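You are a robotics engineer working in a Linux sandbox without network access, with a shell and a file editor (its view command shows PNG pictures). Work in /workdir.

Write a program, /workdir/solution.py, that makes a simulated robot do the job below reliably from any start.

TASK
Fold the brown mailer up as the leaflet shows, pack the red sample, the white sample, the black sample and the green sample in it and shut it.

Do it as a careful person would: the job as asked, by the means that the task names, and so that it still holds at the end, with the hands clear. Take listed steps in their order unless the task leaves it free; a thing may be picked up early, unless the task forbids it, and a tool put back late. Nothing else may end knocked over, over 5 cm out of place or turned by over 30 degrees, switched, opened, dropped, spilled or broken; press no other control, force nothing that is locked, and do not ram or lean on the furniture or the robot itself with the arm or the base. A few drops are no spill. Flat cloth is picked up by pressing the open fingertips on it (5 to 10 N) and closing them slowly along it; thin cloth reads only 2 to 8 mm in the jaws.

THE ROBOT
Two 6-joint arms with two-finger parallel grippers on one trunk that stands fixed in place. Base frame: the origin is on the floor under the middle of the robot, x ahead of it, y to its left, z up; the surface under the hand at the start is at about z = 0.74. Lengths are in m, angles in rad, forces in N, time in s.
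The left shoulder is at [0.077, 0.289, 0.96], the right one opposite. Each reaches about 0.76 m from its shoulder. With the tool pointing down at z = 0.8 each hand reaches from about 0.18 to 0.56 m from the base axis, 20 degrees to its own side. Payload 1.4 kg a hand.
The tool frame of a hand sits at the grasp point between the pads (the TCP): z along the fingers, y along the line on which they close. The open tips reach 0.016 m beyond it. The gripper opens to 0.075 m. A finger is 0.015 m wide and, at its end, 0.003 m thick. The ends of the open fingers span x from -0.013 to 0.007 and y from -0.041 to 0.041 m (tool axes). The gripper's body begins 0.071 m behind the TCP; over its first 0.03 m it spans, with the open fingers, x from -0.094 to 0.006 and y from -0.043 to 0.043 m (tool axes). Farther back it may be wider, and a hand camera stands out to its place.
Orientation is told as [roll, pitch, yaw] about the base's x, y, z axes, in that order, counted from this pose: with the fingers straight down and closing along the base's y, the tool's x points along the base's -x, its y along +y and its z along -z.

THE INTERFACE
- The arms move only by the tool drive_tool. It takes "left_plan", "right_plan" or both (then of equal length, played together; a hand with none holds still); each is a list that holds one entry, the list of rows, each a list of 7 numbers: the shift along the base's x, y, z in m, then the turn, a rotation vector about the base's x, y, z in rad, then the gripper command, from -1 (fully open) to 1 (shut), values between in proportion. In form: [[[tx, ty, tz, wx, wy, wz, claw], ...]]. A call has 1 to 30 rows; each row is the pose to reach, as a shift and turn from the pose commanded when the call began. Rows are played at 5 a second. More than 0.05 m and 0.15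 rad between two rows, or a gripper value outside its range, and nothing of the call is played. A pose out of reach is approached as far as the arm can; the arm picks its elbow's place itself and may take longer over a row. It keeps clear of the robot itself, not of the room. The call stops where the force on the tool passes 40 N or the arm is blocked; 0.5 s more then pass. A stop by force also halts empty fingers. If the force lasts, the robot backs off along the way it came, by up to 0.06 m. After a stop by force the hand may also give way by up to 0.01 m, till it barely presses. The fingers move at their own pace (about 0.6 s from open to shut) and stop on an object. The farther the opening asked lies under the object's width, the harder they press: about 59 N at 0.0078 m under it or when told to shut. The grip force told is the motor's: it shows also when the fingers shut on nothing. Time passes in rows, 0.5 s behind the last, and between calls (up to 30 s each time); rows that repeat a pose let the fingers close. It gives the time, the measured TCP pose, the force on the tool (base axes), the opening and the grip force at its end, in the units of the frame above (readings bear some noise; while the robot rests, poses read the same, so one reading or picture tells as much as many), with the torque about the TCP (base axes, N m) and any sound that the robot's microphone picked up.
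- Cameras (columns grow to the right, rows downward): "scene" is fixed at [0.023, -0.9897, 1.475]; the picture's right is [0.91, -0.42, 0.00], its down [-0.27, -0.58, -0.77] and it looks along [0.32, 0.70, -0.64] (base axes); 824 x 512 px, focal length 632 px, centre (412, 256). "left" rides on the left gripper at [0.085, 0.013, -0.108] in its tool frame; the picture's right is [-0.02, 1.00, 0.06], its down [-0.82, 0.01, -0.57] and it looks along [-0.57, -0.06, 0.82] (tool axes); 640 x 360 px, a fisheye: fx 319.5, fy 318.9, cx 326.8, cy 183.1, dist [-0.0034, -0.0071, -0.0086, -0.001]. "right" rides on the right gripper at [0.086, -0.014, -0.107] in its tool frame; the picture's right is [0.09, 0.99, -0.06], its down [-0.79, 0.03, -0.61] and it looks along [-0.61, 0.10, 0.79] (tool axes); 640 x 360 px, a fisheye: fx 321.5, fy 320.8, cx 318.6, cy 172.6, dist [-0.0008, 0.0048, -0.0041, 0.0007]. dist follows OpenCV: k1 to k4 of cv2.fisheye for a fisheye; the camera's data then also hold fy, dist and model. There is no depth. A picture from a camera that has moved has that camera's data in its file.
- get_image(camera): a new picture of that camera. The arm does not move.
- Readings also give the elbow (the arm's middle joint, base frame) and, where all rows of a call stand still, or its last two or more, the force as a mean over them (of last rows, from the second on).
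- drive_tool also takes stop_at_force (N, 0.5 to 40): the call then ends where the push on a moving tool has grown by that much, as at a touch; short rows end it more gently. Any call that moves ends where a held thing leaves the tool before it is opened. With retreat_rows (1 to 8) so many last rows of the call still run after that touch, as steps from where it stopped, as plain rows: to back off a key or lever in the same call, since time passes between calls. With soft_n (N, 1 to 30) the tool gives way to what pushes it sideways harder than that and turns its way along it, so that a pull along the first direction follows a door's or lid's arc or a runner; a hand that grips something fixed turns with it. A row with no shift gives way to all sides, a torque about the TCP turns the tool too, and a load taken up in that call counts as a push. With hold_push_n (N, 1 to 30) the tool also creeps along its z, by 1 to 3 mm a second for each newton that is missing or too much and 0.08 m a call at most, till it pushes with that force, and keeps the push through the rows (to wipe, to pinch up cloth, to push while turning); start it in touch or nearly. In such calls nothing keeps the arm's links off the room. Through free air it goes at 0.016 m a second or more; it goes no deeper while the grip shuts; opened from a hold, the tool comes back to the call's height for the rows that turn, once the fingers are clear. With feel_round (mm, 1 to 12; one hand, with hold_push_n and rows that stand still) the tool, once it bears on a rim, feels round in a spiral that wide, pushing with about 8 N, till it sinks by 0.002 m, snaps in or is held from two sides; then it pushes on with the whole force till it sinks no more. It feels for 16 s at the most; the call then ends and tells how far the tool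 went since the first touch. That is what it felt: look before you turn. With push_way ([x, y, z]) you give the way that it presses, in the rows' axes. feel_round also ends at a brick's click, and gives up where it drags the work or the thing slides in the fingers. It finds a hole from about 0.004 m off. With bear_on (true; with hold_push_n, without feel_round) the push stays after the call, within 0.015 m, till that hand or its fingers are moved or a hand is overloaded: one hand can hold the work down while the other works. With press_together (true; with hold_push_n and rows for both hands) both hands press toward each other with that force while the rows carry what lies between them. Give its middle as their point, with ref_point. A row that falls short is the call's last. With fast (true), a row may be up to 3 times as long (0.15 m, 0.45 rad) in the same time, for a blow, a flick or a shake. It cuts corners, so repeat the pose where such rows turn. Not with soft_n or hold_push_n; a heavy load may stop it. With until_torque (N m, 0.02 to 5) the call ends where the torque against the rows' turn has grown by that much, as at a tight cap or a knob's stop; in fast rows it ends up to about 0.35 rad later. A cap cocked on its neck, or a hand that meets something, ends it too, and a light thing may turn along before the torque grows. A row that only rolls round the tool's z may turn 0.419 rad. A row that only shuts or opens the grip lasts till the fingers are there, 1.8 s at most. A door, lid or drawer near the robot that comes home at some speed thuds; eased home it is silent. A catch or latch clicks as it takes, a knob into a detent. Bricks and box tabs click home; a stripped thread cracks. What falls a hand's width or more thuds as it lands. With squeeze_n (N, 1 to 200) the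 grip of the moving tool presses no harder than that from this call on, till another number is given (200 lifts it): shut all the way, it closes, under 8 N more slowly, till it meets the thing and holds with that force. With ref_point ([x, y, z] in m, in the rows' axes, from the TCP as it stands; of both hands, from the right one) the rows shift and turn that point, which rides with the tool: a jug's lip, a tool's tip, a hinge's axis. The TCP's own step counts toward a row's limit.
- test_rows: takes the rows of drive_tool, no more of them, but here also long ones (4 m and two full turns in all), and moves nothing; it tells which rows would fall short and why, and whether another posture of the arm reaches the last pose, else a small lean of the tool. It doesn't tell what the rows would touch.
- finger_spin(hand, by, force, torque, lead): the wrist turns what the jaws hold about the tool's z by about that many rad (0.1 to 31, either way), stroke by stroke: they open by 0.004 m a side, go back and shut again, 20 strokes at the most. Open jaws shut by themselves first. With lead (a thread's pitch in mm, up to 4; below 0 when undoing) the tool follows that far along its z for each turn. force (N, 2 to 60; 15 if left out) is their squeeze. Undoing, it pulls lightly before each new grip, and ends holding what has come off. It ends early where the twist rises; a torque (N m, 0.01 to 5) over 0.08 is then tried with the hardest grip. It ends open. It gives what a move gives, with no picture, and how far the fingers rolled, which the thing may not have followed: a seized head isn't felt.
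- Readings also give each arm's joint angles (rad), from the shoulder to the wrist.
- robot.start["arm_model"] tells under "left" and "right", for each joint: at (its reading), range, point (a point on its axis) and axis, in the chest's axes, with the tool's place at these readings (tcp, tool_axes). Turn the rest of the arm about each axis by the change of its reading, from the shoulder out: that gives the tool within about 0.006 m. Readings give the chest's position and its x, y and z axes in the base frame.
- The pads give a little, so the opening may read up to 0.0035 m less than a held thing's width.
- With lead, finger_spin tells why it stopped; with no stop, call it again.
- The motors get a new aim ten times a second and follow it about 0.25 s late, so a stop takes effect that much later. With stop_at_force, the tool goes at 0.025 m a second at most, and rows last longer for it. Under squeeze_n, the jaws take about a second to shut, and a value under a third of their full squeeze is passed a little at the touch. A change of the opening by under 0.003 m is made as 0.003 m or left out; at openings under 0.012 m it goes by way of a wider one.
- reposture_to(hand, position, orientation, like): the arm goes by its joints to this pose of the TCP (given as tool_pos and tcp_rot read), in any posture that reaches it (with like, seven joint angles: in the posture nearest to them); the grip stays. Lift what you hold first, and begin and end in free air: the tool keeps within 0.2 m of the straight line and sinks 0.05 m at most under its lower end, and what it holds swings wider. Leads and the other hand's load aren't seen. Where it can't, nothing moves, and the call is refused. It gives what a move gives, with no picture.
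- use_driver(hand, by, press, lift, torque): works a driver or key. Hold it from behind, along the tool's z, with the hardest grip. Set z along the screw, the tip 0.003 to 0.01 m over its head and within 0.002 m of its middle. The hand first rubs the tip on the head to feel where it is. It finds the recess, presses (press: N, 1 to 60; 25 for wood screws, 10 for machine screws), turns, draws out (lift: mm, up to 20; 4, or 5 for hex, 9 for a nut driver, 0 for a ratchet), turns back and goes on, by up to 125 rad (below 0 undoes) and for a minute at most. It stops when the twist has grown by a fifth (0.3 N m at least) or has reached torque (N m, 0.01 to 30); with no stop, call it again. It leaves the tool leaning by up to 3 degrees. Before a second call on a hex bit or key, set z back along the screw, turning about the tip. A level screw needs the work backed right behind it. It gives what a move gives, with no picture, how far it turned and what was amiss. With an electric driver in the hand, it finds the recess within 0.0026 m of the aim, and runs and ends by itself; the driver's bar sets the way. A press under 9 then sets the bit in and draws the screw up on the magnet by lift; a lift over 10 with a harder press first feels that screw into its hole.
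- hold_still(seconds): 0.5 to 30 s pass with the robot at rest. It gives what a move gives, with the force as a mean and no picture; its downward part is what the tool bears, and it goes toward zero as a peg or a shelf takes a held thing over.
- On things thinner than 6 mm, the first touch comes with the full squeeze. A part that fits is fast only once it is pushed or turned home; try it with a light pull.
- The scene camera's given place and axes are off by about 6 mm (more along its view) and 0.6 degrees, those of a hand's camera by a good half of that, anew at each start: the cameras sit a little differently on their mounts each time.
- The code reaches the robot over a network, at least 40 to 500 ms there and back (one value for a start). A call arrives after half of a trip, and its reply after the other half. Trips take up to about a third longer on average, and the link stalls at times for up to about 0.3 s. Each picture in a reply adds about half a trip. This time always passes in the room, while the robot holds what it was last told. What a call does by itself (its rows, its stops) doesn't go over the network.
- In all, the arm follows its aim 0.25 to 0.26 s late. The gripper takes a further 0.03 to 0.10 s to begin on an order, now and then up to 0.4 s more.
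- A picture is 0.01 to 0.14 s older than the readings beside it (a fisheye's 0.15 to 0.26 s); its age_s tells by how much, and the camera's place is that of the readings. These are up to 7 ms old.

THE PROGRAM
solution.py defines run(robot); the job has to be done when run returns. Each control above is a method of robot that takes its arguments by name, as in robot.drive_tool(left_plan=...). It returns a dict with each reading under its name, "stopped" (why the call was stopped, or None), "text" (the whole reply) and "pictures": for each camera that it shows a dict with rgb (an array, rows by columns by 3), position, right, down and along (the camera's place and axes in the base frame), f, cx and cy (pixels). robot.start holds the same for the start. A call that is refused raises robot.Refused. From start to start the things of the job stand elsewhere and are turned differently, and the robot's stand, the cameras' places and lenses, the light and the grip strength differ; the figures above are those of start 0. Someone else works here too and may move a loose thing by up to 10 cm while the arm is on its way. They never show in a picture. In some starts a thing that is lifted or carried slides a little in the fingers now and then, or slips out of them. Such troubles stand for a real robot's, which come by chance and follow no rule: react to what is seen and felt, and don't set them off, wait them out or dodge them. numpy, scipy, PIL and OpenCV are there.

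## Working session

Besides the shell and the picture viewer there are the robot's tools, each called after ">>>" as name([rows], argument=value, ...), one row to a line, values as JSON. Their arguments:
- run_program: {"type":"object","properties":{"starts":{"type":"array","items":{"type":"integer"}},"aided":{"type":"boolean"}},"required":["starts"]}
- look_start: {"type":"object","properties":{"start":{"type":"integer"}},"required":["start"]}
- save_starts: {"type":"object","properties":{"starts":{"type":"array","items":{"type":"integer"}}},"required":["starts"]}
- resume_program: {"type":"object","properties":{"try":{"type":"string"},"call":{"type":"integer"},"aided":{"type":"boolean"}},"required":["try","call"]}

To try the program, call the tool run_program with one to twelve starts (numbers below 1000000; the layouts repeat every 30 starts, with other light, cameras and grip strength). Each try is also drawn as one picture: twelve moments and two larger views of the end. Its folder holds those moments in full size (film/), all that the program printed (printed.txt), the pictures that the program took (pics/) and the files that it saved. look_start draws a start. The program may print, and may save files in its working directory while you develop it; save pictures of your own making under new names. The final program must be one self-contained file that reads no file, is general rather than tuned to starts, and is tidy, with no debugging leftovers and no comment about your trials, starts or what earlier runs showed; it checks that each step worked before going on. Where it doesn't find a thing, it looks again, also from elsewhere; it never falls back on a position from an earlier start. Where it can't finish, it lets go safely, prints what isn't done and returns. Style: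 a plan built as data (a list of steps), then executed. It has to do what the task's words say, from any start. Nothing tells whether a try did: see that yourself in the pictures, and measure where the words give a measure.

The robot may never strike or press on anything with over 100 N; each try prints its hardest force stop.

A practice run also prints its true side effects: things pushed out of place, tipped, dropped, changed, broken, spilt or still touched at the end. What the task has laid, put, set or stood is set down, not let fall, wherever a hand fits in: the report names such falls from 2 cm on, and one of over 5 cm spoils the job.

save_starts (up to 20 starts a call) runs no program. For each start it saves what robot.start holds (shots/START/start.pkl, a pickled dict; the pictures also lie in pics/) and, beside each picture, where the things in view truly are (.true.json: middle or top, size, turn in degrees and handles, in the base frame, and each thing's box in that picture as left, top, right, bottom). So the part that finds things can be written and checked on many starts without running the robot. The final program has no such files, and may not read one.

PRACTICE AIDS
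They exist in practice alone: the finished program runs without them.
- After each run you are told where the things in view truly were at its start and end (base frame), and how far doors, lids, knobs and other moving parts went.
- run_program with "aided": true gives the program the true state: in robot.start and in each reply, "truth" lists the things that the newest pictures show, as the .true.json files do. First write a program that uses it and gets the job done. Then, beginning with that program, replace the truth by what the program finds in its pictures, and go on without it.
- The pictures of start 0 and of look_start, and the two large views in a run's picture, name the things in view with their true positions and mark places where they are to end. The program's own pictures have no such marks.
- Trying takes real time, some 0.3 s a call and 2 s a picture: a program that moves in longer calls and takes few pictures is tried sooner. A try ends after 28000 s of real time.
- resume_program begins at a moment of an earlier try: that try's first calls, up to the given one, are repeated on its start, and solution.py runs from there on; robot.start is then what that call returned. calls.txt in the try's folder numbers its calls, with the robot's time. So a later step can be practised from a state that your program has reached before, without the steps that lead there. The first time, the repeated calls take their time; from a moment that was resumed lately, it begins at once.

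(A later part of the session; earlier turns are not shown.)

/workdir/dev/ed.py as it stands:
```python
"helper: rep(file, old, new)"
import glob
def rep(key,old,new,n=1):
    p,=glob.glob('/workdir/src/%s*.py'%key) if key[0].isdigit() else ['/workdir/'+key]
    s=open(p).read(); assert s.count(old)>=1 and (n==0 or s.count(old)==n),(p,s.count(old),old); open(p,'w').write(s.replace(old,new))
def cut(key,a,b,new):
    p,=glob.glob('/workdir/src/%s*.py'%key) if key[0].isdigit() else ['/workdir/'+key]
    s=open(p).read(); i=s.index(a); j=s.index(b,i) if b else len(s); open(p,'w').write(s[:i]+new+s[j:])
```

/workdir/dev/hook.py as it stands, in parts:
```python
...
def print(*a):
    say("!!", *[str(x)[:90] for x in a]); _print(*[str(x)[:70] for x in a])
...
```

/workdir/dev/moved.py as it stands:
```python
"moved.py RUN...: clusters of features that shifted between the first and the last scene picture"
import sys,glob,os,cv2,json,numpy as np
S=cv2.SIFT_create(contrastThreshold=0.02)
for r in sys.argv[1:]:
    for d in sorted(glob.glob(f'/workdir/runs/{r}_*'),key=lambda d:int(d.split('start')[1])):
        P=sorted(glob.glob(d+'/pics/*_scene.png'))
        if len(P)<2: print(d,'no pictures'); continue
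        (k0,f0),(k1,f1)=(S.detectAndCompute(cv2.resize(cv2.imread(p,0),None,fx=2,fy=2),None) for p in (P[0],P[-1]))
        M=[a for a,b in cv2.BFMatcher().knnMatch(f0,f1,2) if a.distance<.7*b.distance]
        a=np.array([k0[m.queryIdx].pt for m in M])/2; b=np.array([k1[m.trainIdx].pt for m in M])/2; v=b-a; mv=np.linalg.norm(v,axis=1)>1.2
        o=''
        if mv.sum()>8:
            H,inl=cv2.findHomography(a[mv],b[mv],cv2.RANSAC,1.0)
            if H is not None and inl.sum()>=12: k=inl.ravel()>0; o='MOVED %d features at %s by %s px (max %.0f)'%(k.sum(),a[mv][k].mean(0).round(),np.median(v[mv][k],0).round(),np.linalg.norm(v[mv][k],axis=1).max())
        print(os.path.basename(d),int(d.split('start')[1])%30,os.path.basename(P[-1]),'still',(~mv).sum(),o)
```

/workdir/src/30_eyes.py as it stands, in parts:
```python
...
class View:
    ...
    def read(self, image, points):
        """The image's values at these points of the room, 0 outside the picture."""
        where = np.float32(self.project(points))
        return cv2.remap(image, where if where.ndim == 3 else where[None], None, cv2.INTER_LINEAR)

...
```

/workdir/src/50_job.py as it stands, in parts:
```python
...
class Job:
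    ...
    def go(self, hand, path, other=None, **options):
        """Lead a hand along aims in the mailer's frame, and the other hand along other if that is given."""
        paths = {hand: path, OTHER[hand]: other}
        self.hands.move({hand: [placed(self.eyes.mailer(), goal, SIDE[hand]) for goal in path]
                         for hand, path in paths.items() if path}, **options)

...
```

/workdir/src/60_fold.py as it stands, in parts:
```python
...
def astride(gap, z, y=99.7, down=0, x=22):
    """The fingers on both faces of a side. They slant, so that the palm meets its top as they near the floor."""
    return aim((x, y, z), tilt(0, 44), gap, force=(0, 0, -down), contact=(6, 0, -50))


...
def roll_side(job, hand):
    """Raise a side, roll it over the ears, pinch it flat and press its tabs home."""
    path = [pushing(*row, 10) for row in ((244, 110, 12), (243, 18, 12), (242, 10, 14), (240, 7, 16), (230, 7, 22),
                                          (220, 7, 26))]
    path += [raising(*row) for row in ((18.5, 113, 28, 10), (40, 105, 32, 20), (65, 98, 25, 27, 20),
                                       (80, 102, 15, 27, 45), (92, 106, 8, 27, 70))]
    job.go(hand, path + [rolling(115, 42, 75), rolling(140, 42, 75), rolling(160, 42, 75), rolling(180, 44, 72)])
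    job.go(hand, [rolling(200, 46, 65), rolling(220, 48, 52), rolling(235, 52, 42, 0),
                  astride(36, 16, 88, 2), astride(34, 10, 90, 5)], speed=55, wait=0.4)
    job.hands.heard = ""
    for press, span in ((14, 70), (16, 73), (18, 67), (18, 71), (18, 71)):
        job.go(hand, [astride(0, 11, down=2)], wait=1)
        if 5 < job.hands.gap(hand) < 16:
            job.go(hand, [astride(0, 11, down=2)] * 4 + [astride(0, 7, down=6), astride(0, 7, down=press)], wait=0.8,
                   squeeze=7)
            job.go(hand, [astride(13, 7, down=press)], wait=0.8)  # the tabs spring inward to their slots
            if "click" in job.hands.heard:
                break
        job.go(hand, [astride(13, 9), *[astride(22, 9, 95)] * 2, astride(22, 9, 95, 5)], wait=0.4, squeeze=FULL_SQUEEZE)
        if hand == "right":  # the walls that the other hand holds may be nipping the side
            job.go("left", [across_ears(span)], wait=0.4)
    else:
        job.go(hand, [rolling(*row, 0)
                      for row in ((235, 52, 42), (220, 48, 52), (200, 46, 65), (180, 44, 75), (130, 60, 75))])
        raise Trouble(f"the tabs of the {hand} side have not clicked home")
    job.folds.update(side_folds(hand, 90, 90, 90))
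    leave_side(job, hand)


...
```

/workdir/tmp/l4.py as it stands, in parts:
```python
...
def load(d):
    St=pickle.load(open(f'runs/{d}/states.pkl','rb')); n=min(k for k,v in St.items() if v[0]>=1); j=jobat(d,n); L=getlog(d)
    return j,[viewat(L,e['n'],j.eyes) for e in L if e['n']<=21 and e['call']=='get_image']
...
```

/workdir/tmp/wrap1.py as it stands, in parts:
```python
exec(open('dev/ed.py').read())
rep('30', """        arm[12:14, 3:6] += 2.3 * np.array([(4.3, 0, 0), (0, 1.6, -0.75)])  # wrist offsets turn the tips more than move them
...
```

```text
truly, at the end (base frame, m): brown mailer left wall top middle [0.379, 0.1, 0.803], turned to 89.7 degrees (shut 90.0, open 0.0); brown mailer right wall top middle [0.392, -0.1, 0.803], turned to 87.1 degrees (shut 90.0, open 0.0); brown mailer left lid wing middle [0.379, 0.091, 0.777], turned to 92.6 degrees (shut 90.0, open 0.0); brown mailer left outer wall middle [0.379, 0.103, 0.772], turned to 89.6 degrees (shut 90.0, open 0.0); brown mailer left inner wall middle [0.379, 0.096, 0.772], turned to 89.6 degrees (shut 90.0, open 0.0); brown mailer right lid wing middle [0.391, -0.091, 0.777], turned to 92.4 degrees (shut 90.0, open 0.0); brown mailer right outer wall middle [0.392, -0.103, 0.772], turned to 89.6 degrees (shut 90.0, open 0.0); brown mailer right inner wall middle [0.392, -0.096, 0.772], turned to 92.2 degrees (shut 90.0, open 0.0); brown mailer lid middle [0.386, 0.0, 0.8], turned to 90.9 degrees (shut 90.0, open 0.0); brown mailer front wall middle [0.321, -0.004, 0.771], turned to 89.2 degrees (shut 90.0, open 0.0); brown mailer tuck flap middle [0.324, -0.004, 0.77], turned to 88.7 degrees (shut 90.0, open 0.0); brown mailer back wall middle [0.449, 0.004, 0.771], turned to 91.2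 degrees (shut 90.0, open 0.0)
truly, parts that move: brown mailer right wall top turns from 90 (shut) to 0 (open) degrees: 0 at the start, 0 to 97.8 on the way, 87.1 at the end; brown mailer right inner wall turns from 90 (shut) to 0 (open) degrees: 0 at the start, 0 to 109.3 on the way, 92.2 at the end; brown mailer right outer wall turns from 90 (shut) to 0 (open) degrees: 0 at the start, 0 to 90.4 on the way, 89.6 at the end; brown mailer right front ear turns from 90 (shut) to 0 (open) degrees: -0 at the start, -0 to 91 on the way, 89.6 at the end; brown mailer right back ear turns from 90 (shut) to 0 (open) degrees: 0 at the start, 0 to 90.5 on the way, 89.6 at the end; brown mailer front wall turns from 90 (shut) to 0 (open) degrees: 0 at the start, 0 to 91.3 on the way, 89.2 at the end; brown mailer back wall turns from 90 (shut) to 0 (open) degrees: -0 at the start, -0 to 91.2 on the way, 91.2 at the end; brown mailer right lid wing turns from 90 (shut) to 0 (open) degrees: 0 at the start, 0 to 172 on the way, 92.4 at the end
pack the white sample: the white sample is not where it was seen
pack the green sample: the green sample is not in the fingers
The mailer is folded, packed and shut.

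start 187: the program ran to its end; ended at 993 s after 431 calls; force stops 0; side effects: none; picture: runs/108_start187/film.png
truly, at the start (base frame, m): brown mailer middle [0.419, -0.027, 0.746], turned 30.0 degrees; red sample middle [0.522, 0.308, 0.754], turned 15.0 degrees; brown mailer inside top [0.417, -0.023, 0.748], turned 30.0 degrees; white sample middle [0.377, -0.329, 0.754], turned -123.0 degrees; black sample middle [0.479, -0.343, 0.754], turned 32.0 degrees; green sample middle [0.321, 0.362, 0.754], turned 27.0 degrees; brown mailer left outer wall middle [0.302, -0.094, 0.746], turned to 0.0 degrees (shut 90.0, open 0.0); brown mailer left wall top middle [0.272, -0.111, 0.746], turned to 0.0 degrees (shut 90.0, open 0.0); brown mailer left front ear middle [0.355, -0.173, 0.746], turned to -0.0 degrees (shut 90.0, open 0.0); brown mailer left inner wall middle [0.242, -0.129, 0.746], turned to 0.0 degrees (shut 90.0, open 0.0); brown mailer left back ear middle [0.261, -0.009, 0.746], turned to 0.0 degrees (shut 90.0, open 0.0); brown mailer lid middle [0.325, 0.137, 0.746], turned to -0.0 degrees (shut 90.0, open 0.0); brown mailer front wall middle [0.467, -0.109, 0.746], turned to 0.0 degrees (shut 90.0, open 0.0); brown mailer tuck flap middle [0.28, 0.216, 0.746], turned to -0.0 degrees (shut 90.0, open 0.0); brown mailer left lid wing middle [0.224, 0.081, 0.746], turned to 0.0 degrees (shut 90.0, open 0.0); brown mailer back wall middle [0.371, 0.056, 0.746], turned to -0.0 degrees (shut 90.0, open 0.0)
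truly, at the end (base frame, m): brown mailer left wall top middle [0.384, 0.1, 0.809], turned to 89.9 degrees (shut 90.0, open 0.0); brown mailer right wall top middle [0.385, -0.101, 0.809], turned to 89.1 degrees (shut 90.0, open 0.0); brown mailer left front ear middle [0.348, 0.099, 0.777], turned to 89.6 degrees (shut 90.0, open 0.0); brown mailer left lid wing middle [0.384, 0.09, 0.783], turned to 92.5 degrees (shut 90.0, open 0.0); brown mailer right lid wing middle [0.385, -0.092, 0.783], turned to 92.5 degrees (shut 90.0, open 0.0); brown mailer left outer wall middle [0.384, 0.103, 0.778], turned to 89.6 degrees (shut 90.0, open 0.0); brown mailer left inner wall middle [0.384, 0.096, 0.778], turned to 89.5 degrees (shut 90.0, open 0.0); brown mailer right outer wall middle [0.385, -0.104, 0.778], turned to 89.6 degrees (shut 90.0, open 0.0); brown mailer right inner wall middle [0.385, -0.097, 0.778], turned to 90.3 degrees (shut 90.0, open 0.0); brown mailer lid middle [0.385, -0.001, 0.807], turned to 90.9 degrees (shut 90.0, open 0.0); brown mailer front wall middle [0.32, -0.001, 0.778], turned to 89.2 degrees (shut 90.0, open 0.0); brown mailer tuck flap middle [0.323, -0.001, 0.777], turned to 88.7 degrees (shut 90.0, open 0.0); brown mailer back wall middle [0.448, 0.0, 0.778], turned to 91.2 degrees (shut 90.0, open 0.0)
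truly, parts that move: brown mailer left outer wall turns from 90 (shut) to 0 (open) degrees: 0 at the start, 0 to 90.4 on the way, 89.6 at the end; brown mailer left wall top turns from 90 (shut) to 0 (open) degrees: 0 at the start, 0 to 92.9 on the way, 89.9 at the end; brown mailer left front ear turns from 90 (shut) to 0 (open) degrees: -0 at the start, -0 to 96.2 on the way, 89.6 at the end; brown mailer left inner wall turns from 90 (shut) to 0 (open) degrees: 0 at the start, 0 to 110.4 on the way, 89.5 at the end; brown mailer left back ear turns from 90 (shut) to 0 (open) degrees: 0 at the start, 0 to 90.9 on the way, 89.6 at the end; brown mailer lid turns from 90 (shut) to 0 (open) degrees: -0 at the start, -1.6 to 90.9 on the way, 90.9 at the end; brown mailer front wall turns from 90 (shut) to 0 (open) degrees: 0 at the start, 0 to 92.1 on the way, 89.2 at the end; brown mailer tuck flap turns from 90 (shut) to 0 (open) degrees: -0 at the start, -0 to 107.2 on the way, 88.7 at the end
pack the red sample: the red sample is not in the fingers
pack the black sample: the black sample is not in the fingers
The mailer is folded, packed and shut.

start 188: the program ran to its end; ended at 660 s after 304 calls; force stops 0; side effects: none; picture: runs/108_start188/film.png
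truly, at the start (base frame, m): brown mailer middle [0.391, -0.007, 0.748], turned -92.0 degrees; red sample middle [0.28, 0.346, 0.756], turned 0.0 degrees; brown mailer inside top [0.395, -0.007, 0.75], turned -92.0 degrees; white sample middle [0.41, -0.377, 0.756], turned -148.0 degrees; black sample middle [0.283, -0.264, 0.756], turned 177.0 degrees; green sample middle [0.507, 0.285, 0.756], turned -67.0 degrees; brown mailer left front ear middle [0.302, 0.125, 0.748], turned to -0.0 degrees (shut 90.0, open 0.0); brown mailer left outer wall middle [0.396, 0.128, 0.748], turned to 0.0 degrees (shut 90.0, open 0.0); brown mailer left wall top middle [0.397, 0.163, 0.748], turned to 0.0 degrees (shut 90.0, open 0.0); brown mailer front wall middle [0.296, -0.003, 0.748], turned to 0.0 degrees (shut 90.0, open 0.0); brown mailer left inner wall middle [0.398, 0.197, 0.748], turned to 0.0 degrees (shut 90.0, open 0.0); brown mailer right front ear middle [0.293, -0.132, 0.748], turned to -0.0 degrees (shut 90.0, open 0.0); brown mailer left back ear middle [0.49, 0.119, 0.748], turned to 0.0 degrees (shut 90.0, open 0.0); brown mailer right wall top middle [0.386, -0.176, 0.748], turned to 0.0 degrees (shut 90.0, open 0.0); brown mailer right outer wall middle [0.387, -0.142, 0.748], turned to 0.0 degrees (shut 90.0, open 0.0); brown mailer right inner wall middle [0.385, -0.211, 0.748], turned to 0.0 degrees (shut 90.0, open 0.0)
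truly, at the end (base frame, m): brown mailer right wall top middle [0.376, -0.107, 0.811], turned to 88.6 degrees (shut 90.0, open 0.0); brown mailer left wall top middle [0.386, 0.094, 0.811], turned to 89.9 degrees (shut 90.0, open 0.0); brown mailer right lid wing middle [0.377, -0.098, 0.785], turned to 91.1 degrees (shut 90.0, open 0.0); brown mailer left lid wing middle [0.386, 0.085, 0.785], turned to 91.5 degrees (shut 90.0, open 0.0); brown mailer right outer wall middle [0.376, -0.11, 0.78], turned to 89.6 degrees (shut 90.0, open 0.0); brown mailer right inner wall middle [0.377, -0.103, 0.78], turned to 90.7 degrees (shut 90.0, open 0.0); brown mailer left outer wall middle [0.386, 0.097, 0.78], turned to 89.6 degrees (shut 90.0, open 0.0); brown mailer left inner wall middle [0.386, 0.09, 0.78], turned to 89.4 degrees (shut 90.0, open 0.0); brown mailer lid middle [0.382, -0.007, 0.809], turned to 91.0 degrees (shut 90.0, open 0.0); brown mailer front wall middle [0.317, -0.003, 0.78], turned to 89.2 degrees (shut 90.0, open 0.0); brown mailer tuck flap middle [0.32, -0.004, 0.779], turned to 88.6 degrees (shut 90.0, open 0.0); brown mailer back wall middle [0.445, -0.01, 0.78], turned to 91.2 degrees (shut 90.0, open 0.0); glue bottle middle [0.235, -0.505, 0.834], turned 45.0 degrees; leaflet middle [0.619, -0.436, 0.879], turned -97.0 degrees
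truly, parts that move: brown mailer left front ear turns from 90 (shut) to 0 (open) degrees: -0 at the start, -0 to 94.9 on the way, 89.6 at the end; brown mailer left outer wall turns from 90 (shut) to 0 (open) degrees: 0 at the start, 0 to 90.4 on the way, 89.6 at the end; brown mailer left wall top turns from 90 (shut) to 0 (open) degrees: 0 at the start, 0 to 98 on the way, 89.9 at the end; brown mailer front wall turns from 90 (shut) to 0 (open) degrees: 0 at the start, 0 to 91.9 on the way, 89.2 at the end; brown mailer left inner wall turns from 90 (shut) to 0 (open) degrees: 0 at the start, 0 to 105.4 on the way, 89.4 at the end; brown mailer right front ear turns from 90 (shut) to 0 (open) degrees: -0 at the start, -0 to 91 on the way, 89.6 at the end; brown mailer left back ear turns from 90 (shut) to 0 (open) degrees: 0 at the start, 0 to 94.4 on the way, 89.6 at the end; brown mailer right wall top turns from 90 (shut) to 0 (open) degrees: 0 at the start, 0 to 98 on the way, 88.6 at the end
The mailer is folded, packed and shut.

start 189: the program ran to its end; ended at 900 s after 432 calls; force stops 0; side effects: none; picture: runs/108_start189/film.png
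truly, at the start (base frame, m): brown mailer middle [0.505, 0.1, 0.741], turned 120.0 degrees; red sample middle [0.451, -0.322, 0.749], turned 121.0 degrees; white sample middle [0.582, 0.322, 0.749], turned 9.0 degrees; black sample middle [0.428, 0.502, 0.749], turned 165.0 degrees; green sample middle [0.423, -0.209, 0.749], turned 39.0 degrees; brown mailer right back ear middle [0.36, 0.165, 0.741], turned to 0.0 degrees (shut 90.0, open 0.0); brown mailer right inner wall middle [0.405, 0.277, 0.741], turned to 0.0 degrees (shut 90.0, open 0.0); brown mailer right wall top middle [0.422, 0.248, 0.741], turned to 0.0 degrees (shut 90.0, open 0.0); brown mailer right outer wall middle [0.439, 0.217, 0.741], turned to 0.0 degrees (shut 90.0, open 0.0); brown mailer left lid wing middle [0.396, -0.095, 0.741], turned to 0.0 degrees (shut 90.0, open 0.0); brown mailer right lid wing middle [0.283, 0.106, 0.741], turned to 0.0 degrees (shut 90.0, open 0.0); brown mailer tuck flap middle [0.262, -0.038, 0.741], turned to -0.0 degrees (shut 90.0, open 0.0); brown mailer lid middle [0.341, 0.006, 0.741], turned to 0.0 degrees (shut 90.0, open 0.0); brown mailer right front ear middle [0.524, 0.258, 0.741], turned to -0.0 degrees (shut 90.0, open 0.0); brown mailer left back ear middle [0.487, -0.059, 0.741], turned to 0.0 degrees (shut 90.0, open 0.0); brown mailer back wall middle [0.422, 0.053, 0.741], turned to -0.0 degrees (shut 90.0, open 0.0)
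truly, at the end (base frame, m): brown mailer left wall top middle [0.387, 0.096, 0.805], turned to 87.9 degrees (shut 90.0, open 0.0); brown mailer right wall top middle [0.389, -0.105, 0.804], turned to 88.8 degrees (shut 90.0, open 0.0); brown mailer right lid wing middle [0.389, -0.096, 0.779], turned to 91.3 degrees (shut 90.0, open 0.0); brown mailer left lid wing middle [0.387, 0.087, 0.779], turned to 91.9 degrees (shut 90.0, open 0.0); brown mailer left outer wall middle [0.387, 0.099, 0.773], turned to 89.6 degrees (shut 90.0, open 0.0); brown mailer right outer wall middle [0.389, -0.108, 0.773], turned to 89.6 degrees (shut 90.0, open 0.0); brown mailer right inner wall middle [0.389, -0.101, 0.774], turned to 90.5 degrees (shut 90.0, open 0.0); brown mailer left inner wall middle [0.387, 0.092, 0.774], turned to 91.4 degrees (shut 90.0, open 0.0); brown mailer lid middle [0.388, -0.005, 0.802], turned to 91.1 degrees (shut 90.0, open 0.0); brown mailer front wall middle [0.323, -0.005, 0.773], turned to 89.2 degrees (shut 90.0, open 0.0); brown mailer tuck flap middle [0.326, -0.005, 0.772], turned to 88.5 degrees (shut 90.0, open 0.0); glue bottle middle [0.401, -0.55, 0.827], turned -107.0 degrees; leaflet middle [0.698, -0.341, 0.873], turned -77.0 degrees
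truly, parts that move: brown mailer right back ear turns from 90 (shut) to 0 (open) degrees: 0 at the start, 0 to 90.9 on the way, 89.6 at the end; brown mailer right inner wall turns from 90 (shut) to 0 (open) degrees: 0 at the start, 0 to 110.1 on the way, 90.5 at the end; brown mailer right wall top turns from 90 (shut) to 0 (open) degrees: 0 at the start, -0.1 to 98 on the way, 88.8 at the end; brown mailer right outer wall turns from 90 (shut) to 0 (open) degrees: 0 at the start, 0 to 90.4 on the way, 89.6 at the end; brown mailer left lid wing turns from 90 (shut) to 0 (open) degrees: 0 at the start, 0 to 172 on the way, 91.9 at the end; brown mailer right lid wing turns from 90 (shut) to 0 (open) degrees: 0 at the start, 0 to 172 on the way, 91.3 at the end; brown mailer tuck flap turns from 90 (shut) to 0 (open) degrees: -0 at the start, -0.1 to 104.1 on the way, 88.5 at the end; brown mailer lid turns from 90 (shut) to 0 (open) degrees: 0 at the start, -0.9 to 91.1 on the way, 91.1 at the end
pack the black sample: the black sample is not where it was seen
pack the black sample: the black sample is not where it was seen
The mailer is folded, packed and shut.

start 190: the program ran to its end; ended at 782 s after 349 calls; force stops 0; side effects: none; picture: runs/108_start190/film.png
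truly, at the start (base frame, m): brown mailer middle [0.379, -0.068, 0.74], turned -82.0 degrees; red sample middle [0.585, -0.349, 0.747], turned -45.0 degrees; brown mailer inside top [0.383, -0.067, 0.741], turned -82.0 degrees; white sample middle [0.614, 0.158, 0.747], turned 21.0 degrees; black sample middle [0.425, -0.436, 0.747], turned -11.0 degrees; green sample middle [0.484, 0.313, 0.747], turned 55.0 degrees; glue bottle middle [0.361, 0.494, 0.826], turned -125.0 degrees; brown mailer right front ear middle [0.304, -0.208, 0.74], turned to -0.0 degrees (shut 90.0, open 0.0); brown mailer front wall middle [0.285, -0.081, 0.74], turned to 0.0 degrees (shut 90.0, open 0.0); brown mailer right outer wall middle [0.398, -0.201, 0.74], turned to 0.0 degrees (shut 90.0, open 0.0); brown mailer right wall top middle [0.403, -0.236, 0.74], turned to 0.0 degrees (shut 90.0, open 0.0); brown mailer right inner wall middle [0.408, -0.27, 0.74], turned to 0.0 degrees (shut 90.0, open 0.0); brown mailer right back ear middle [0.491, -0.181, 0.74], turned to 0.0 degrees (shut 90.0, open 0.0); brown mailer left front ear middle [0.267, 0.046, 0.74], turned to -0.0 degrees (shut 90.0, open 0.0); brown mailer back wall middle [0.474, -0.054, 0.74], turned to -0.0 degrees (shut 90.0, open 0.0); brown mailer left outer wall middle [0.36, 0.066, 0.74], turned to 0.0 degrees (shut 90.0, open 0.0)
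truly, at the end (base frame, m): brown mailer left wall top middle [0.382, 0.097, 0.803], turned to 89.9 degrees (shut 90.0, open 0.0); brown mailer right wall top middle [0.383, -0.103, 0.803], turned to 84.3 degrees (shut 90.0, open 0.0); brown mailer left lid wing middle [0.382, 0.088, 0.777], turned to 91.8 degrees (shut 90.0, open 0.0); brown mailer right lid wing middle [0.383, -0.095, 0.777], turned to 91.8 degrees (shut 90.0, open 0.0); brown mailer left outer wall middle [0.382, 0.1, 0.771], turned to 89.6 degrees (shut 90.0, open 0.0); brown mailer right outer wall middle [0.383, -0.107, 0.771], turned to 89.6 degrees (shut 90.0, open 0.0); brown mailer right inner wall middle [0.383, -0.1, 0.772], turned to 95.0 degrees (shut 90.0, open 0.0); brown mailer left inner wall middle [0.382, 0.093, 0.772], turned to 89.4 degrees (shut 90.0, open 0.0); brown mailer lid middle [0.383, -0.003, 0.8], turned to 90.9 degrees (shut 90.0, open 0.0); brown mailer front wall middle [0.318, -0.004, 0.771], turned to 89.2 degrees (shut 90.0, open 0.0); brown mailer tuck flap middle [0.321, -0.004, 0.77], turned to 88.7 degrees (shut 90.0, open 0.0); brown mailer back wall middle [0.446, -0.003, 0.771], turned to 91.2 degrees (shut 90.0, open 0.0); glue bottle middle [0.361, 0.494, 0.826], turned -125.0 degrees
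truly, parts that move: brown mailer right front ear turns from 90 (shut) to 0 (open) degrees: -0 at the start, -0 to 90.7 on the way, 89.6 at the end; brown mailer front wall turns from 90 (shut) to 0 (open) degrees: 0 at the start, 0 to 92.1 on the way, 89.2 at the end; brown mailer right outer wall turns from 90 (shut) to 0 (open) degrees: 0 at the start, 0 to 90.3 on the way, 89.6 at the end; brown mailer right wall top turns from 90 (shut) to 0 (open) degrees: 0 at the start, 0 to 86.3 on the way, 84.3 at the end; brown mailer right inner wall turns from 90 (shut) to 0 (open) degrees: 0 at the start, 0 to 110.5 on the way, 95 at the end; brown mailer right back ear turns from 90 (shut) to 0 (open) degrees: 0 at the start, 0 to 90.9 on the way, 89.6 at the end; brown mailer left front ear turns from 90 (shut) to 0 (open) degrees: -0 at the start, -0 to 91.1 on the way, 89.6 at the end; brown mailer back wall turns from 90 (shut) to 0 (open) degrees: -0 at the start, -0 to 91.2 on the way, 91.2 at the end
pack the red sample: the red sample is not in the fingers
The mailer is folded, packed and shut.

start 191: the program ran to its end; ended at 818 s after 363 calls; force stops 0; side effects: none; picture: runs/108_start191/film.png
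truly, at the start (base frame, m): brown mailer middle [0.458, -0.049, 0.746], turned -115.0 degrees; red sample middle [0.533, 0.304, 0.753], turned -83.0 degrees; brown mailer inside top [0.462, -0.051, 0.747], turned -115.0 degrees; white sample middle [0.358, -0.312, 0.753], turned -164.0 degrees; black sample middle [0.662, 0.163, 0.753], turned -17.0 degrees; green sample middle [0.546, -0.299, 0.753], turned 141.0 degrees; brown mailer right wall top middle [0.386, -0.203, 0.746], turned to 0.0 degrees (shut 90.0, open 0.0); brown mailer right inner wall middle [0.371, -0.234, 0.746], turned to 0.0 degrees (shut 90.0, open 0.0); brown mailer right outer wall middle [0.401, -0.171, 0.746], turned to 0.0 degrees (shut 90.0, open 0.0); brown mailer right front ear middle [0.318, -0.125, 0.746], turned to -0.0 degrees (shut 90.0, open 0.0); brown mailer left front ear middle [0.428, 0.107, 0.746], turned to -0.0 degrees (shut 90.0, open 0.0); brown mailer front wall middle [0.372, -0.008, 0.746], turned to 0.0 degrees (shut 90.0, open 0.0); brown mailer right back ear middle [0.489, -0.206, 0.746], turned to 0.0 degrees (shut 90.0, open 0.0); brown mailer left outer wall middle [0.516, 0.073, 0.746], turned to 0.0 degrees (shut 90.0, open 0.0); brown mailer left wall top middle [0.531, 0.104, 0.746], turned to 0.0 degrees (shut 90.0, open 0.0); brown mailer back wall middle [0.545, -0.09, 0.746], turned to -0.0 degrees (shut 90.0, open 0.0)
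truly, at the end (base frame, m): brown mailer left wall top middle [0.383, 0.102, 0.809], turned to 88.7 degrees (shut 90.0, open 0.0); brown mailer right wall top middle [0.382, -0.098, 0.809], turned to 88.0 degrees (shut 90.0, open 0.0); brown mailer right lid wing middle [0.382, -0.089, 0.783], turned to 92.0 degrees (shut 90.0, open 0.0); brown mailer left lid wing middle [0.383, 0.093, 0.783], turned to 92.0 degrees (shut 90.0, open 0.0); brown mailer right outer wall middle [0.382, -0.102, 0.778], turned to 89.6 degrees (shut 90.0, open 0.0); brown mailer left outer wall middle [0.383, 0.105, 0.778], turned to 89.6 degrees (shut 90.0, open 0.0); brown mailer right inner wall middle [0.382, -0.095, 0.778], turned to 91.3 degrees (shut 90.0, open 0.0); brown mailer left inner wall middle [0.383, 0.098, 0.778], turned to 90.7 degrees (shut 90.0, open 0.0); brown mailer lid middle [0.383, 0.002, 0.807], turned to 91.0 degrees (shut 90.0, open 0.0); brown mailer front wall middle [0.318, 0.002, 0.777], turned to 89.2 degrees (shut 90.0, open 0.0); brown mailer tuck flap middle [0.321, 0.002, 0.776], turned to 88.6 degrees (shut 90.0, open 0.0); brown mailer back wall middle [0.446, 0.002, 0.778], turned to 91.1 degrees (shut 90.0, open 0.0); glue bottle middle [0.597, 0.454, 0.832], turned 112.0 degrees
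truly, parts that move: brown mailer right wall top turns from 90 (shut) to 0 (open) degrees: 0 at the start, 0 to 97.6 on the way, 88 at the end; brown mailer right inner wall turns from 90 (shut) to 0 (open) degrees: 0 at the start, 0 to 109.6 on the way, 91.3 at the end; brown mailer right outer wall turns from 90 (shut) to 0 (open) degrees: 0 at the start, 0 to 90.3 on the way, 89.6 at the end; brown mailer right front ear turns from 90 (shut) to 0 (open) degrees: -0 at the start, -0 to 90.6 on the way, 89.6 at the end; brown mailer left front ear turns from 90 (shut) to 0 (open) degrees: -0 at the start, -0 to 92.5 on the way, 89.6 at the end; brown mailer front wall turns from 90 (shut) to 0 (open) degrees: 0 at the start, 0 to 91.9 on the way, 89.2 at the end; brown mailer right back ear turns from 90 (shut) to 0 (open) degrees: 0 at the start, 0 to 90.3 on the way, 89.6 at the end; brown mailer left outer wall turns from 90 (shut) to 0 (open) degrees: 0 at the start, 0 to 90.4 on the way, 89.6 at the end
move samples out of the way: the green sample is not in the fingers
The mailer is folded, packed and shut.

start 192: the program ran to its end; ended at 793 s after 383 calls; force stops 0; side effects: none; picture: runs/108_start192/film.png
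truly, at the start (base frame, m): brown mailer middle [0.407, 0.196, 0.741], turned -177.0 degrees; red sample middle [0.487, -0.194, 0.749], turned 51.0 degrees; brown mailer inside top [0.407, 0.192, 0.743], turned -177.0 degrees; white sample middle [0.37, 0.424, 0.749], turned -84.0 degrees; black sample middle [0.296, -0.168, 0.749], turned 29.0 degrees; green sample middle [0.489, 0.443, 0.749], turned 62.0 degrees; brown mailer right lid wing middle [0.3, 0.0, 0.741], turned to 0.0 degrees (shut 90.0, open 0.0); brown mailer right back ear middle [0.283, 0.096, 0.741], turned to 0.0 degrees (shut 90.0, open 0.0); brown mailer lid middle [0.416, 0.006, 0.741], turned to 0.0 degrees (shut 90.0, open 0.0); brown mailer back wall middle [0.411, 0.1, 0.741], turned to -0.0 degrees (shut 90.0, open 0.0); brown mailer right outer wall middle [0.272, 0.19, 0.741], turned to -0.0 degrees (shut 90.0, open 0.0); brown mailer right wall top middle [0.237, 0.188, 0.741], turned to 0.0 degrees (shut 90.0, open 0.0); brown mailer right inner wall middle [0.203, 0.186, 0.741], turned to -0.0 degrees (shut 90.0, open 0.0); brown mailer tuck flap middle [0.42, -0.084, 0.741], turned to -0.0 degrees (shut 90.0, open 0.0); brown mailer right front ear middle [0.274, 0.284, 0.741], turned to -0.0 degrees (shut 90.0, open 0.0); brown mailer front wall middle [0.403, 0.291, 0.741], turned to 0.0 degrees (shut 90.0, open 0.0)
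truly, at the end (base frame, m): brown mailer right wall top middle [0.381, -0.096, 0.804], turned to 90.2 degrees (shut 90.0, open 0.0); brown mailer left wall top middle [0.384, 0.105, 0.804], turned to 88.1 degrees (shut 90.0, open 0.0); brown mailer right lid wing middle [0.381, -0.087, 0.778], turned to 91.3 degrees (shut 90.0, open 0.0); brown mailer left lid wing middle [0.384, 0.096, 0.778], turned to 91.8 degrees (shut 90.0, open 0.0); brown mailer right outer wall middle [0.381, -0.099, 0.773], turned to 89.6 degrees (shut 90.0, open 0.0); brown mailer right inner wall middle [0.381, -0.092, 0.773], turned to 89.2 degrees (shut 90.0, open 0.0); brown mailer left outer wall middle [0.384, 0.108, 0.773], turned to 89.6 degrees (shut 90.0, open 0.0); brown mailer left inner wall middle [0.384, 0.101, 0.774], turned to 91.2 degrees (shut 90.0, open 0.0); brown mailer lid middle [0.383, 0.004, 0.802], turned to 90.9 degrees (shut 90.0, open 0.0); brown mailer front wall middle [0.318, 0.005, 0.773], turned to 89.2 degrees (shut 90.0, open 0.0); brown mailer tuck flap middle [0.321, 0.005, 0.772], turned to 88.7 degrees (shut 90.0, open 0.0); brown mailer back wall middle [0.446, 0.004, 0.773], turned to 91.2 degrees (shut 90.0, open 0.0); white spirit bottle middle [0.439, -0.428, 0.863], turned -147.0 degrees; leaflet middle [0.67, -0.368, 0.872], turned -86.0 degrees
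truly, parts that move: brown mailer right lid wing turns from 90 (shut) to 0 (open) degrees: 0 at the start, 0 to 172 on the way, 91.3 at the end; brown mailer right back ear turns from 90 (shut) to 0 (open) degrees: 0 at the start, 0 to 90.1 on the way, 89.6 at the end; brown mailer lid turns from 90 (shut) to 0 (open) degrees: 0 at the start, -1.7 to 90.9 on the way, 90.9 at the end; brown mailer back wall turns from 90 (shut) to 0 (open) degrees: -0 at the start, -0 to 91.2 on the way, 91.2 at the end; brown mailer right outer wall turns from 90 (shut) to 0 (open) degrees: -0 at the start, -0 to 90.4 on the way, 89.6 at the end; brown mailer right wall top turns from 90 (shut) to 0 (open) degrees: 0 at the start, -0.1 to 98.4 on the way, 90.2 at the end; brown mailer right inner wall turns from 90 (shut) to 0 (open) degrees: -0 at the start, -0 to 110.1 on the way, 89.2 at the end; brown mailer tuck flap turns from 90 (shut) to 0 (open) degrees: -0 at the start, -0 to 108.4 on the way, 88.7 at the end
The mailer is folded, packed and shut.
```

```bash
cd /workdir && python dev/moved.py 108 | awk '{print $1,$6,$7,$NF}' | tr '\n' ';'; echo; cat tmp/c8.py; for s in 184 185 190 188; do echo == $s; python tmp/c8.py 108_start$s | cut -c1-170; done; grep -E "^#.* (9|10|11|12|19) " runs/108_start184/out.txt | cut -c1-200
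```

```text
108_start181   2202;108_start182   1191;108_start183   1714;108_start184 MOVED 15 67);108_start185   1361;108_start186   1780;108_start187 MOVED 14 10);108_start188 MOVED 20 9);108_start189   601;108_start190 MOVED 18 58);108_start191   1549;108_start192   1382;
import sys; A_=sys.argv[1:]
exec(open('/workdir/dev/load.py').read())
for d in A_:
    L=getlog(d); TT={}; print(d)
    for i,e in enumerate(L):
        fresh=[t['name'] for t in e.get('truth',[])]
        for t in e.get('truth',[]): TT[t['name']]=t
        if e.get('where')=='roll_side' and e['folds']['right outer']<80 and 'left_tcp_rot' in e:
            g=lambda n:'%5.1f%s'%(TT['brown mailer '+n]['now'],' ' if 'brown mailer '+n in fresh else '?')
            y=eyes_at(e); J=jts(e)['right']; P=inv(y.mailer())@y.tool('right',J); Q=placed(np.eye(4),astride(0,7),-1).pose
            print(e['n'],change(Q,P),'gap %.1f'%(e['right_opening']*1e3),'spare %.0f'%min(*(J-JOINT_RANGE[0]),*(JOINT_RANGE[1]-J)),*[k[0]+g(n) for k,n in (('O','right outer wall'),('T','right wall top'),('I','right inner wall'),('F','front wall'),('B','back wall'),('f','right front ear'),('b','right back ear'))],'click' if 'click' in e['text'] else '')
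== 184
108_start184
183 [-24.6  10.   64.3   0.7  16.7  -0. ] gap 71.9 spare 63 O 90.3  T 66.3  I 22.9  F 92.1? B 90.6? f 90.0  b 90.0  
184 [-7.4  8.2  2.7 -1.   1.4  0.5] gap 32.5 spare 57 O 88.4  T 77.0  I 81.5  F 92.1? B 91.3  f 89.5  b 89.5  
185 [-5.8 -2.   3.8 -0.3  1.5  0.1] gap 8.4 spare 56 O 90.2  T 68.3  I111.7  F 92.1? B 91.3? f 89.8  b 89.8  
186 [-7.5 -2.1  1.8 -0.7  1.7  0.2] gap 9.0 spare 56 O 90.0  T 71.4  I108.7  F 92.1? B 91.3? f 89.6  b 89.6  
187 [-7.2 -0.4  1.9 -0.   1.8  0.6] gap 13.3 spare 56 O 90.4  T 69.1  I109.6  F 92.1? B 91.3? f 90.0  b 90.0  
188 [ 0.7  3.3  4.4 -0.2  0.3  0.1] gap 22.3 spare 57 O 90.1  T 69.1  I109.5  F 92.1? B 91.3? f 90.0  b 90.0  
189 [ 0.7  3.4  4.6 -0.2  0.3  0.1] gap 22.3 spare 57 O 90.1  T 69.1  I109.4  F 92.1? B 91.3? f 90.0  b 90.0  
190 [ 1.8 -0.7  5.1 -0.1 -0.2 -0.4] gap 8.4 spare 56 O 90.0  T 71.3  I108.9  F 92.1? B 91.3? f 89.6  b 89.6  
191 [-0.1 -0.9  2.7 -0.1  0.2 -0.2] gap 9.0 spare 56 O 89.9  T 72.0  I108.1  F 92.1? B 91.3? f 89.6  b 89.6  
192 [0.  0.5 2.8 0.5 0.5 0.1] gap 13.3 spare 56 O 90.3  T 69.2  I109.5  F 92.1? B 91.3? f 90.0  b 90.0  
193 [ 0.8  6.3  5.   0.3 -0.2  0.2] gap 22.3 spare 57 O 89.4  T 69.1  I 98.1  F 92.1? B 86.9  f 89.6  b 89.6  
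194 [ 0.8  6.3  5.   0.3 -0.2  0.2] gap 22.3 spare 57 O 89.4  T 69.1  I 98.0  F 92.1? B 84.3  f 89.6  b 89.6  
195 [ 2.5 -0.9  5.5 -0.2 -0.3 -0.2] gap 8.4 spare 56 O 90.2  T 69.1  I111.0  F 92.1? B 84.3? f 89.7  b 89.7  
196 [-0.3 -1.1  2.3 -0.3  0.2  0.1] gap 9.0 spare 56 O 89.9  T 70.8  I109.2  F 92.1? B 84.3? f 89.6  b 89.6  
197 [ 0.   0.5  2.7 -0.1  0.3  0.2] gap 13.3 spare 56 O 90.3  T 69.2  I109.4  F 92.1? B 84.3? f 90.0  b 90.0  
198 [ 1.6  5.9  5.1  0.2 -0.3  0.1] gap 22.3 spare 57 O 89.0  T 67.2  I100.0  F 92.1? B 84.2  f 89.5  b 89.4  
199 [ 1.6  5.9  5.   0.2 -0.3  0.1] gap 22.3 spare 57 O 89.1  T 67.6  I 99.6  F 92.1? B 87.3  f 89.5  b 89.5  
200 [ 2.7 -0.7  5.4  0.1 -0.8 -0.2] gap 8.7 spare 56 O 89.9  T 73.2  I106.9  F 92.1? B 87.3? f 89.6  b 89.6  
201 [ 0.4 -1.3  2.7 -0.2 -0.1  0. ] gap 8.7 spare 56 O 89.9  T 73.2  I107.0  F 92.1? B 87.3? f 89.6  b 89.6  
202 [ 0.4 -0.5  1.8  0.1 -0.   0.1] gap 12.4 spare 56 O 89.6  T 80.9  I 98.4  F 92.1? B 87.3? f 89.6  b 89.5  click
== 185
108_start185
168 [-25.    6.4  62.7  -0.1  16.7  -0.1] gap 71.8 spare 55 O 90.3  T 66.3  I 23.9  F 91.7? B 87.5? f 89.8  b 89.9  
169 [-9.1  7.8  1.  -0.8  2.   0.7] gap 34.4 spare 41 O 88.3  T 77.3  I 79.7  F 91.7? B 87.9  f 89.5  b 89.7  
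170 [-5.4 -2.6  2.9  0.1  1.5  0.2] gap 8.4 spare 39 O 90.0  T 70.1  I110.0  F 91.7? B 87.9? f 89.6  b 89.6  
171 [-7.4 -2.3 -0.9 -0.3  1.9  0.3] gap 9.2 spare 39 O 89.8  T 76.9  I103.4  F 91.7? B 87.9? f 89.6  b 89.6  
172 [-7.4 -0.7 -1.6  0.1  2.   0.8] gap 13.1 spare 39 O 90.4  T 83.1  I 96.2  F 91.7? B 87.9? f 90.2  b 90.2  click
== 190
108_start190
133 [-22.9   6.1  63.3  -0.2  16.3  -0.2] gap 72.0 spare 60 O 89.7  T 67.3  I 24.4  F 92.1? B 91.2? f 90.0  b 89.9  
134 [-7.7  6.6  2.5 -1.2  1.2  0.2] gap 32.1 spare 46 O 88.5  T 77.0  I 82.2  F 92.1? B 91.2? f 89.5  b 89.5  
135 [-6.1 -3.2  3.5 -0.5  1.3 -0.6] gap 8.4 spare 45 O 90.3  T 69.6  I110.5  F 92.1? B 91.2? f 89.8  b 89.8  
136 [-6.9 -4.4  2.  -0.7  1.3 -0.5] gap 9.0 spare 45 O 89.8  T 76.3  I103.9  F 92.1? B 91.2? f 89.6  b 89.6  
137 [-6.  -2.4  1.4 -0.5  0.7 -0.4] gap 13.2 spare 44 O 90.3  T 84.4  I 95.0  F 92.1? B 91.2? f 89.8  b 89.8  click
== 188
108_start188
126 [-24.3  10.   62.5   0.4  16.7   0.2] gap 72.0 spare 56 O 86.7  T 74.1  I 20.0  F 91.9? B 87.9? f 89.5  b 89.9  
127 [-7.9  8.2  0.5 -1.   1.4  0.9] gap 33.6 spare 42 O 89.3  T 98.0  I 59.8  F 91.9? B 88.6  f 89.6  b 89.8  
128 [-7.4 -1.7  3.4  0.1  1.8  0.7] gap 8.6 spare 40 O 90.1  T 69.9  I110.2  F 91.9? B 88.6? f 89.7  b 89.7  
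129 [-8.1 -3.3 -0.1 -0.2  1.7  0.2] gap 9.2 spare 39 O 89.8  T 81.4  I 98.9  F 91.9? B 88.6? f 89.6  b 89.6  click
130 [-8.1 -1.7 -0.9  0.1  1.9  0.4] gap 13.2 spare 40 O 90.3  T 88.5  I 90.8  F 91.9? B 88.6? f 90.0  b 89.9  
#149 332s 9 curl the right side | [379  72   0 733] err[ 0.  -3.1  0.4  0.9] rT16 rI7
#208 499s 10 stand the walls up and l | [382  72   1 733] err[ 0.7 -1.5  0.7  0.9] F89 rO90 rT81 rI98
#221 533s 11 lock the left side | [382  72   1 733] err[ 1.2 -1.4 -0.2  0.9] lO90 lT90 lI89
#229 550s 12 set the box straight for | [391  -1  -2 733] err[ 1.  -1.5  0.3  0.9]
#393 897s 19 shut the lid | [385  -1   0 733] err[ 0.8 -1.1  0.1  0.9] B91 LID91 TK89
```

```bash
cd /workdir && cat > tmp/c9.py <<'EOF'
import sys,glob,os,pickle,numpy as np
for r in sys.argv[1:]:
  for d in sorted(glob.glob(f'/workdir/runs/{r}_*')):
    if not os.path.exists(d+'/log.pkl'): continue
    L=pickle.load(open(d+'/log.pkl','rb')); TT={}; seq={'right':[],'left':[]}
    for e in L:
        for t in e.get('truth',[]): TT[t['name']]=t
        if e.get('where')=='roll_side' and 'left_tcp_rot' in e:
            h='right' if e['folds']['right outer']<80 else 'left'
            seq[h].append((TT[f'brown mailer {h} wall top']['now'],TT[f'brown mailer {h} inner wall']['now'],e[h+'_ft_force'][2]))
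    o=os.path.basename(d)[:3]+':'+d.split('start')[1]
    for h,s in seq.items():
        if len(s)>4: o+=' | %s n%2d %2.0f/%2.0f %2.0f/%2.0f f%2.0f T%2.0f end%2.0f'%(h[0],len(s),*s[0][:2],*s[1][:2],s[-1][2],s[-1][0],TT[f'brown mailer {h} wall top']['now'])
    print(o)
EOF
python tmp/c9.py 097 100 101 108
```

```text
097:136 | r n 5 66/23 97/60 f19 T89 end89 | l n 5 72/20 98/59 f22 T90 end88
097:137 | r n 9 68/20 98/58 f19 T90 end89 | l n 5 70/22 98/59 f19 T91 end87
097:138 | r n 5 67/25 98/59 f20 T90 end89 | l n 5 71/21 98/59 f20 T90 end90
097:139 | r n 5 80/19 97/60 f15 T85 end84 | l n 5 71/22 98/59 f23 T90 end90
097:140 | r n 5 67/24 98/60 f20 T90 end91 | l n 5 69/22 98/58 f17 T89 end89
097:141 | r n 5 67/22 97/60 f20 T90 end89 | l n 5 71/22 90/72 f21 T89 end89
097:142 | r n 5 68/21 98/60 f18 T90 end91 | l n 5 72/21 98/60 f19 T90 end88
097:143 | r n 5 68/22 98/60 f19 T90 end88 | l n 5 68/22 98/60 f19 T89 end89
097:144 | r n 5 66/24 98/59 f22 T90 end90 | l n 5 70/23 98/58 f25 T90 end89
097:145 | r n 9 67/24 99/58 f18 T90 end89 | l n 5 72/21 98/60 f27 T91 end89
097:146 | r n 5 69/22 98/60 f19 T90 end90 | l n 5 70/23 98/59 f18 T90 end90
097:147 | r n 5 68/22 98/59 f20 T90 end90 | l n 5 70/23 98/60 f21 T90 end90
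100:148 | r n 5 66/23 98/59 f19 T90 end89 | l n 5 71/21 98/59 f23 T90 end88
100:149 | r n 5 66/23 98/59 f21 T90 end90 | l n 5 69/24 98/58 f19 T90 end88
100:150 | r n 5 66/25 99/58 f21 T90 end90 | l n 5 70/22 98/59 f21 T90 end88
100:151 | r n13 33/44 37/44 f-1 T23 end22
100:152 | r n 5 68/23 99/58 f16 T88 end88 | l n 5 68/22 98/58 f24 T89 end89
100:153 | r n 5 66/24 98/61 f19 T89 end89 | l n 5 73/21 98/59 f20 T90 end90
100:154 | r n 5 70/22 98/60 f15 T88 end88 | l n 5 70/20 98/58 f26 T90 end90
100:155 | r n 5 67/26 98/58 f19 T90 end90 | l n 5 67/22 98/59 f22 T90 end90
100:156 | r n 5 67/23 98/60 f18 T89 end89 | l n 5 70/22 98/61 f18 T90 end90
100:164 | r n 5 66/24 82/76 f18 T87 end85 | l n 5 69/22 98/59 f21 T90 end88
100:165 | r n 5 70/20 98/60 f23 T91 end89 | l n 5 70/20 98/60 f21 T91 end88
100:171 | r n 5 66/25 92/66 f18 T83 end80 | l n 5 71/23 98/60 f23 T90 end90
101:151 | r n 5 66/24 86/70 f18 T88 end87 | l n 5 71/21 98/59 f19 T90 end89
101:153 | r n 5 67/26 98/59 f20 T90 end88 | l n 5 72/23 98/59 f16 T87 end89
101:157 | r n 5 66/24 98/61 f22 T91 end91 | l n 5 69/22 98/58 f19 T90 end90
101:158 | r n 5 66/23 92/66 f17 T84 end83 | l n 5 68/24 98/59 f21 T90 end90
101:159 | r n 5 68/22 98/59 f15 T89 end88 | l n 5 70/21 98/60 f21 T90 end89
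101:160 | r n 5 66/26 98/60 f20 T89 end88 | l n 5 72/21 98/60 f19 T90 end90
101:161 | r n 5 67/24 98/61 f15 T90 end89 | l n 5 69/26 98/60 f22 T90 end89
101:162 | r n 5 67/25 98/60 f21 T90 end89 | l n 5 70/22 98/60 f18 T90 end88
101:163 | r n 5 67/24 98/60 f16 T90 end88 | l n 5 69/22 98/60 f20 T90 end90
101:166 | r n23 72/24 77/80 f-2 T41 end39
101:167 | r n 5 66/25 98/60 f18 T90 end89 | l n 5 70/21 98/59 f18 T90 end89
101:171 | r n 5 66/24 98/60 f18 T89 end89 | l n 7 68/24 98/60 f23 T90 end89
108:181 | r n 5 70/21 98/59 f16 T88 end88 | l n 5 72/21 98/60 f23 T90 end89
108:182 | r n 5 66/24 98/58 f16 T87 end88 | l n 5 70/23 98/59 f21 T90 end89
108:183 | r n 5 66/24 98/59 f18 T90 end90 | l n 5 72/21 98/59 f19 T90 end88
108:184 | r n20 66/23 77/82 f20 T81 end80 | l n 5 70/23 98/59 f24 T90 end90
108:185 | r n 5 66/24 77/80 f17 T83 end84 | l n 5 72/22 98/59 f20 T90 end89
108:186 | r n 5 69/22 98/59 f19 T90 end87 | l n 5 71/21 98/60 f18 T90 end90
108:187 | r n 5 66/22 98/59 f18 T90 end89 | l n 5 70/22 93/65 f22 T90 end90
108:188 | r n 5 74/20 98/60 f15 T88 end89 | l n 5 71/22 98/60 f21 T90 end90
108:189 | r n 5 72/22 98/61 f16 T89 end89 | l n 5 70/21 98/60 f18 T90 end88
108:190 | r n 5 67/24 77/82 f20 T84 end84 | l n 5 70/22 98/58 f20 T90 end90
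108:191 | r n 5 67/25 98/59 f17 T90 end88 | l n 5 68/23 98/60 f18 T89 end89
108:192 | r n 5 67/22 98/59 f21 T90 end90 | l n 5 70/22 98/60 f21 T90 end88
```

```bash
cd /workdir && cat > tmp/e1.py <<'EOF'
exec(open('dev/ed.py').read())
rep('60', """                  astride(36, 16, 88, 2), astride(34, 10, 90, 5)], speed=55, wait=0.4)
""", """                  astride(36, 16, 88, 2), astride(34, 10, 90, 5), astride(34, 7, 90, 14)], speed=55, wait=0.8)
    job.go(hand, [astride(34, 10, 90, 3)])
""")
EOF
python tmp/e1.py; for s in 108_start184 108_start185 108_start190 101_start166 100_start171; do grep -E "^#.* 9 curl" runs/$s/out.txt | cut -c1-60; done; dev/build from=108_start184:149 last=11
```

```text
#149 332s 9 curl the right side | [379  72   0 733] err[ 0. 
#137 318s 9 curl the right side | [389  -3  -1 750] err[-0.9
#102 230s 9 curl the right side | [393  -7   1 740] err[-0.6
#149 326s 9 curl the right side | [396  78   7 747] err[ 0.1
#128 296s 9 curl the right side | [395  -5  -6 744] err[1.5 
resume runs/108_start184 149 step 10
```

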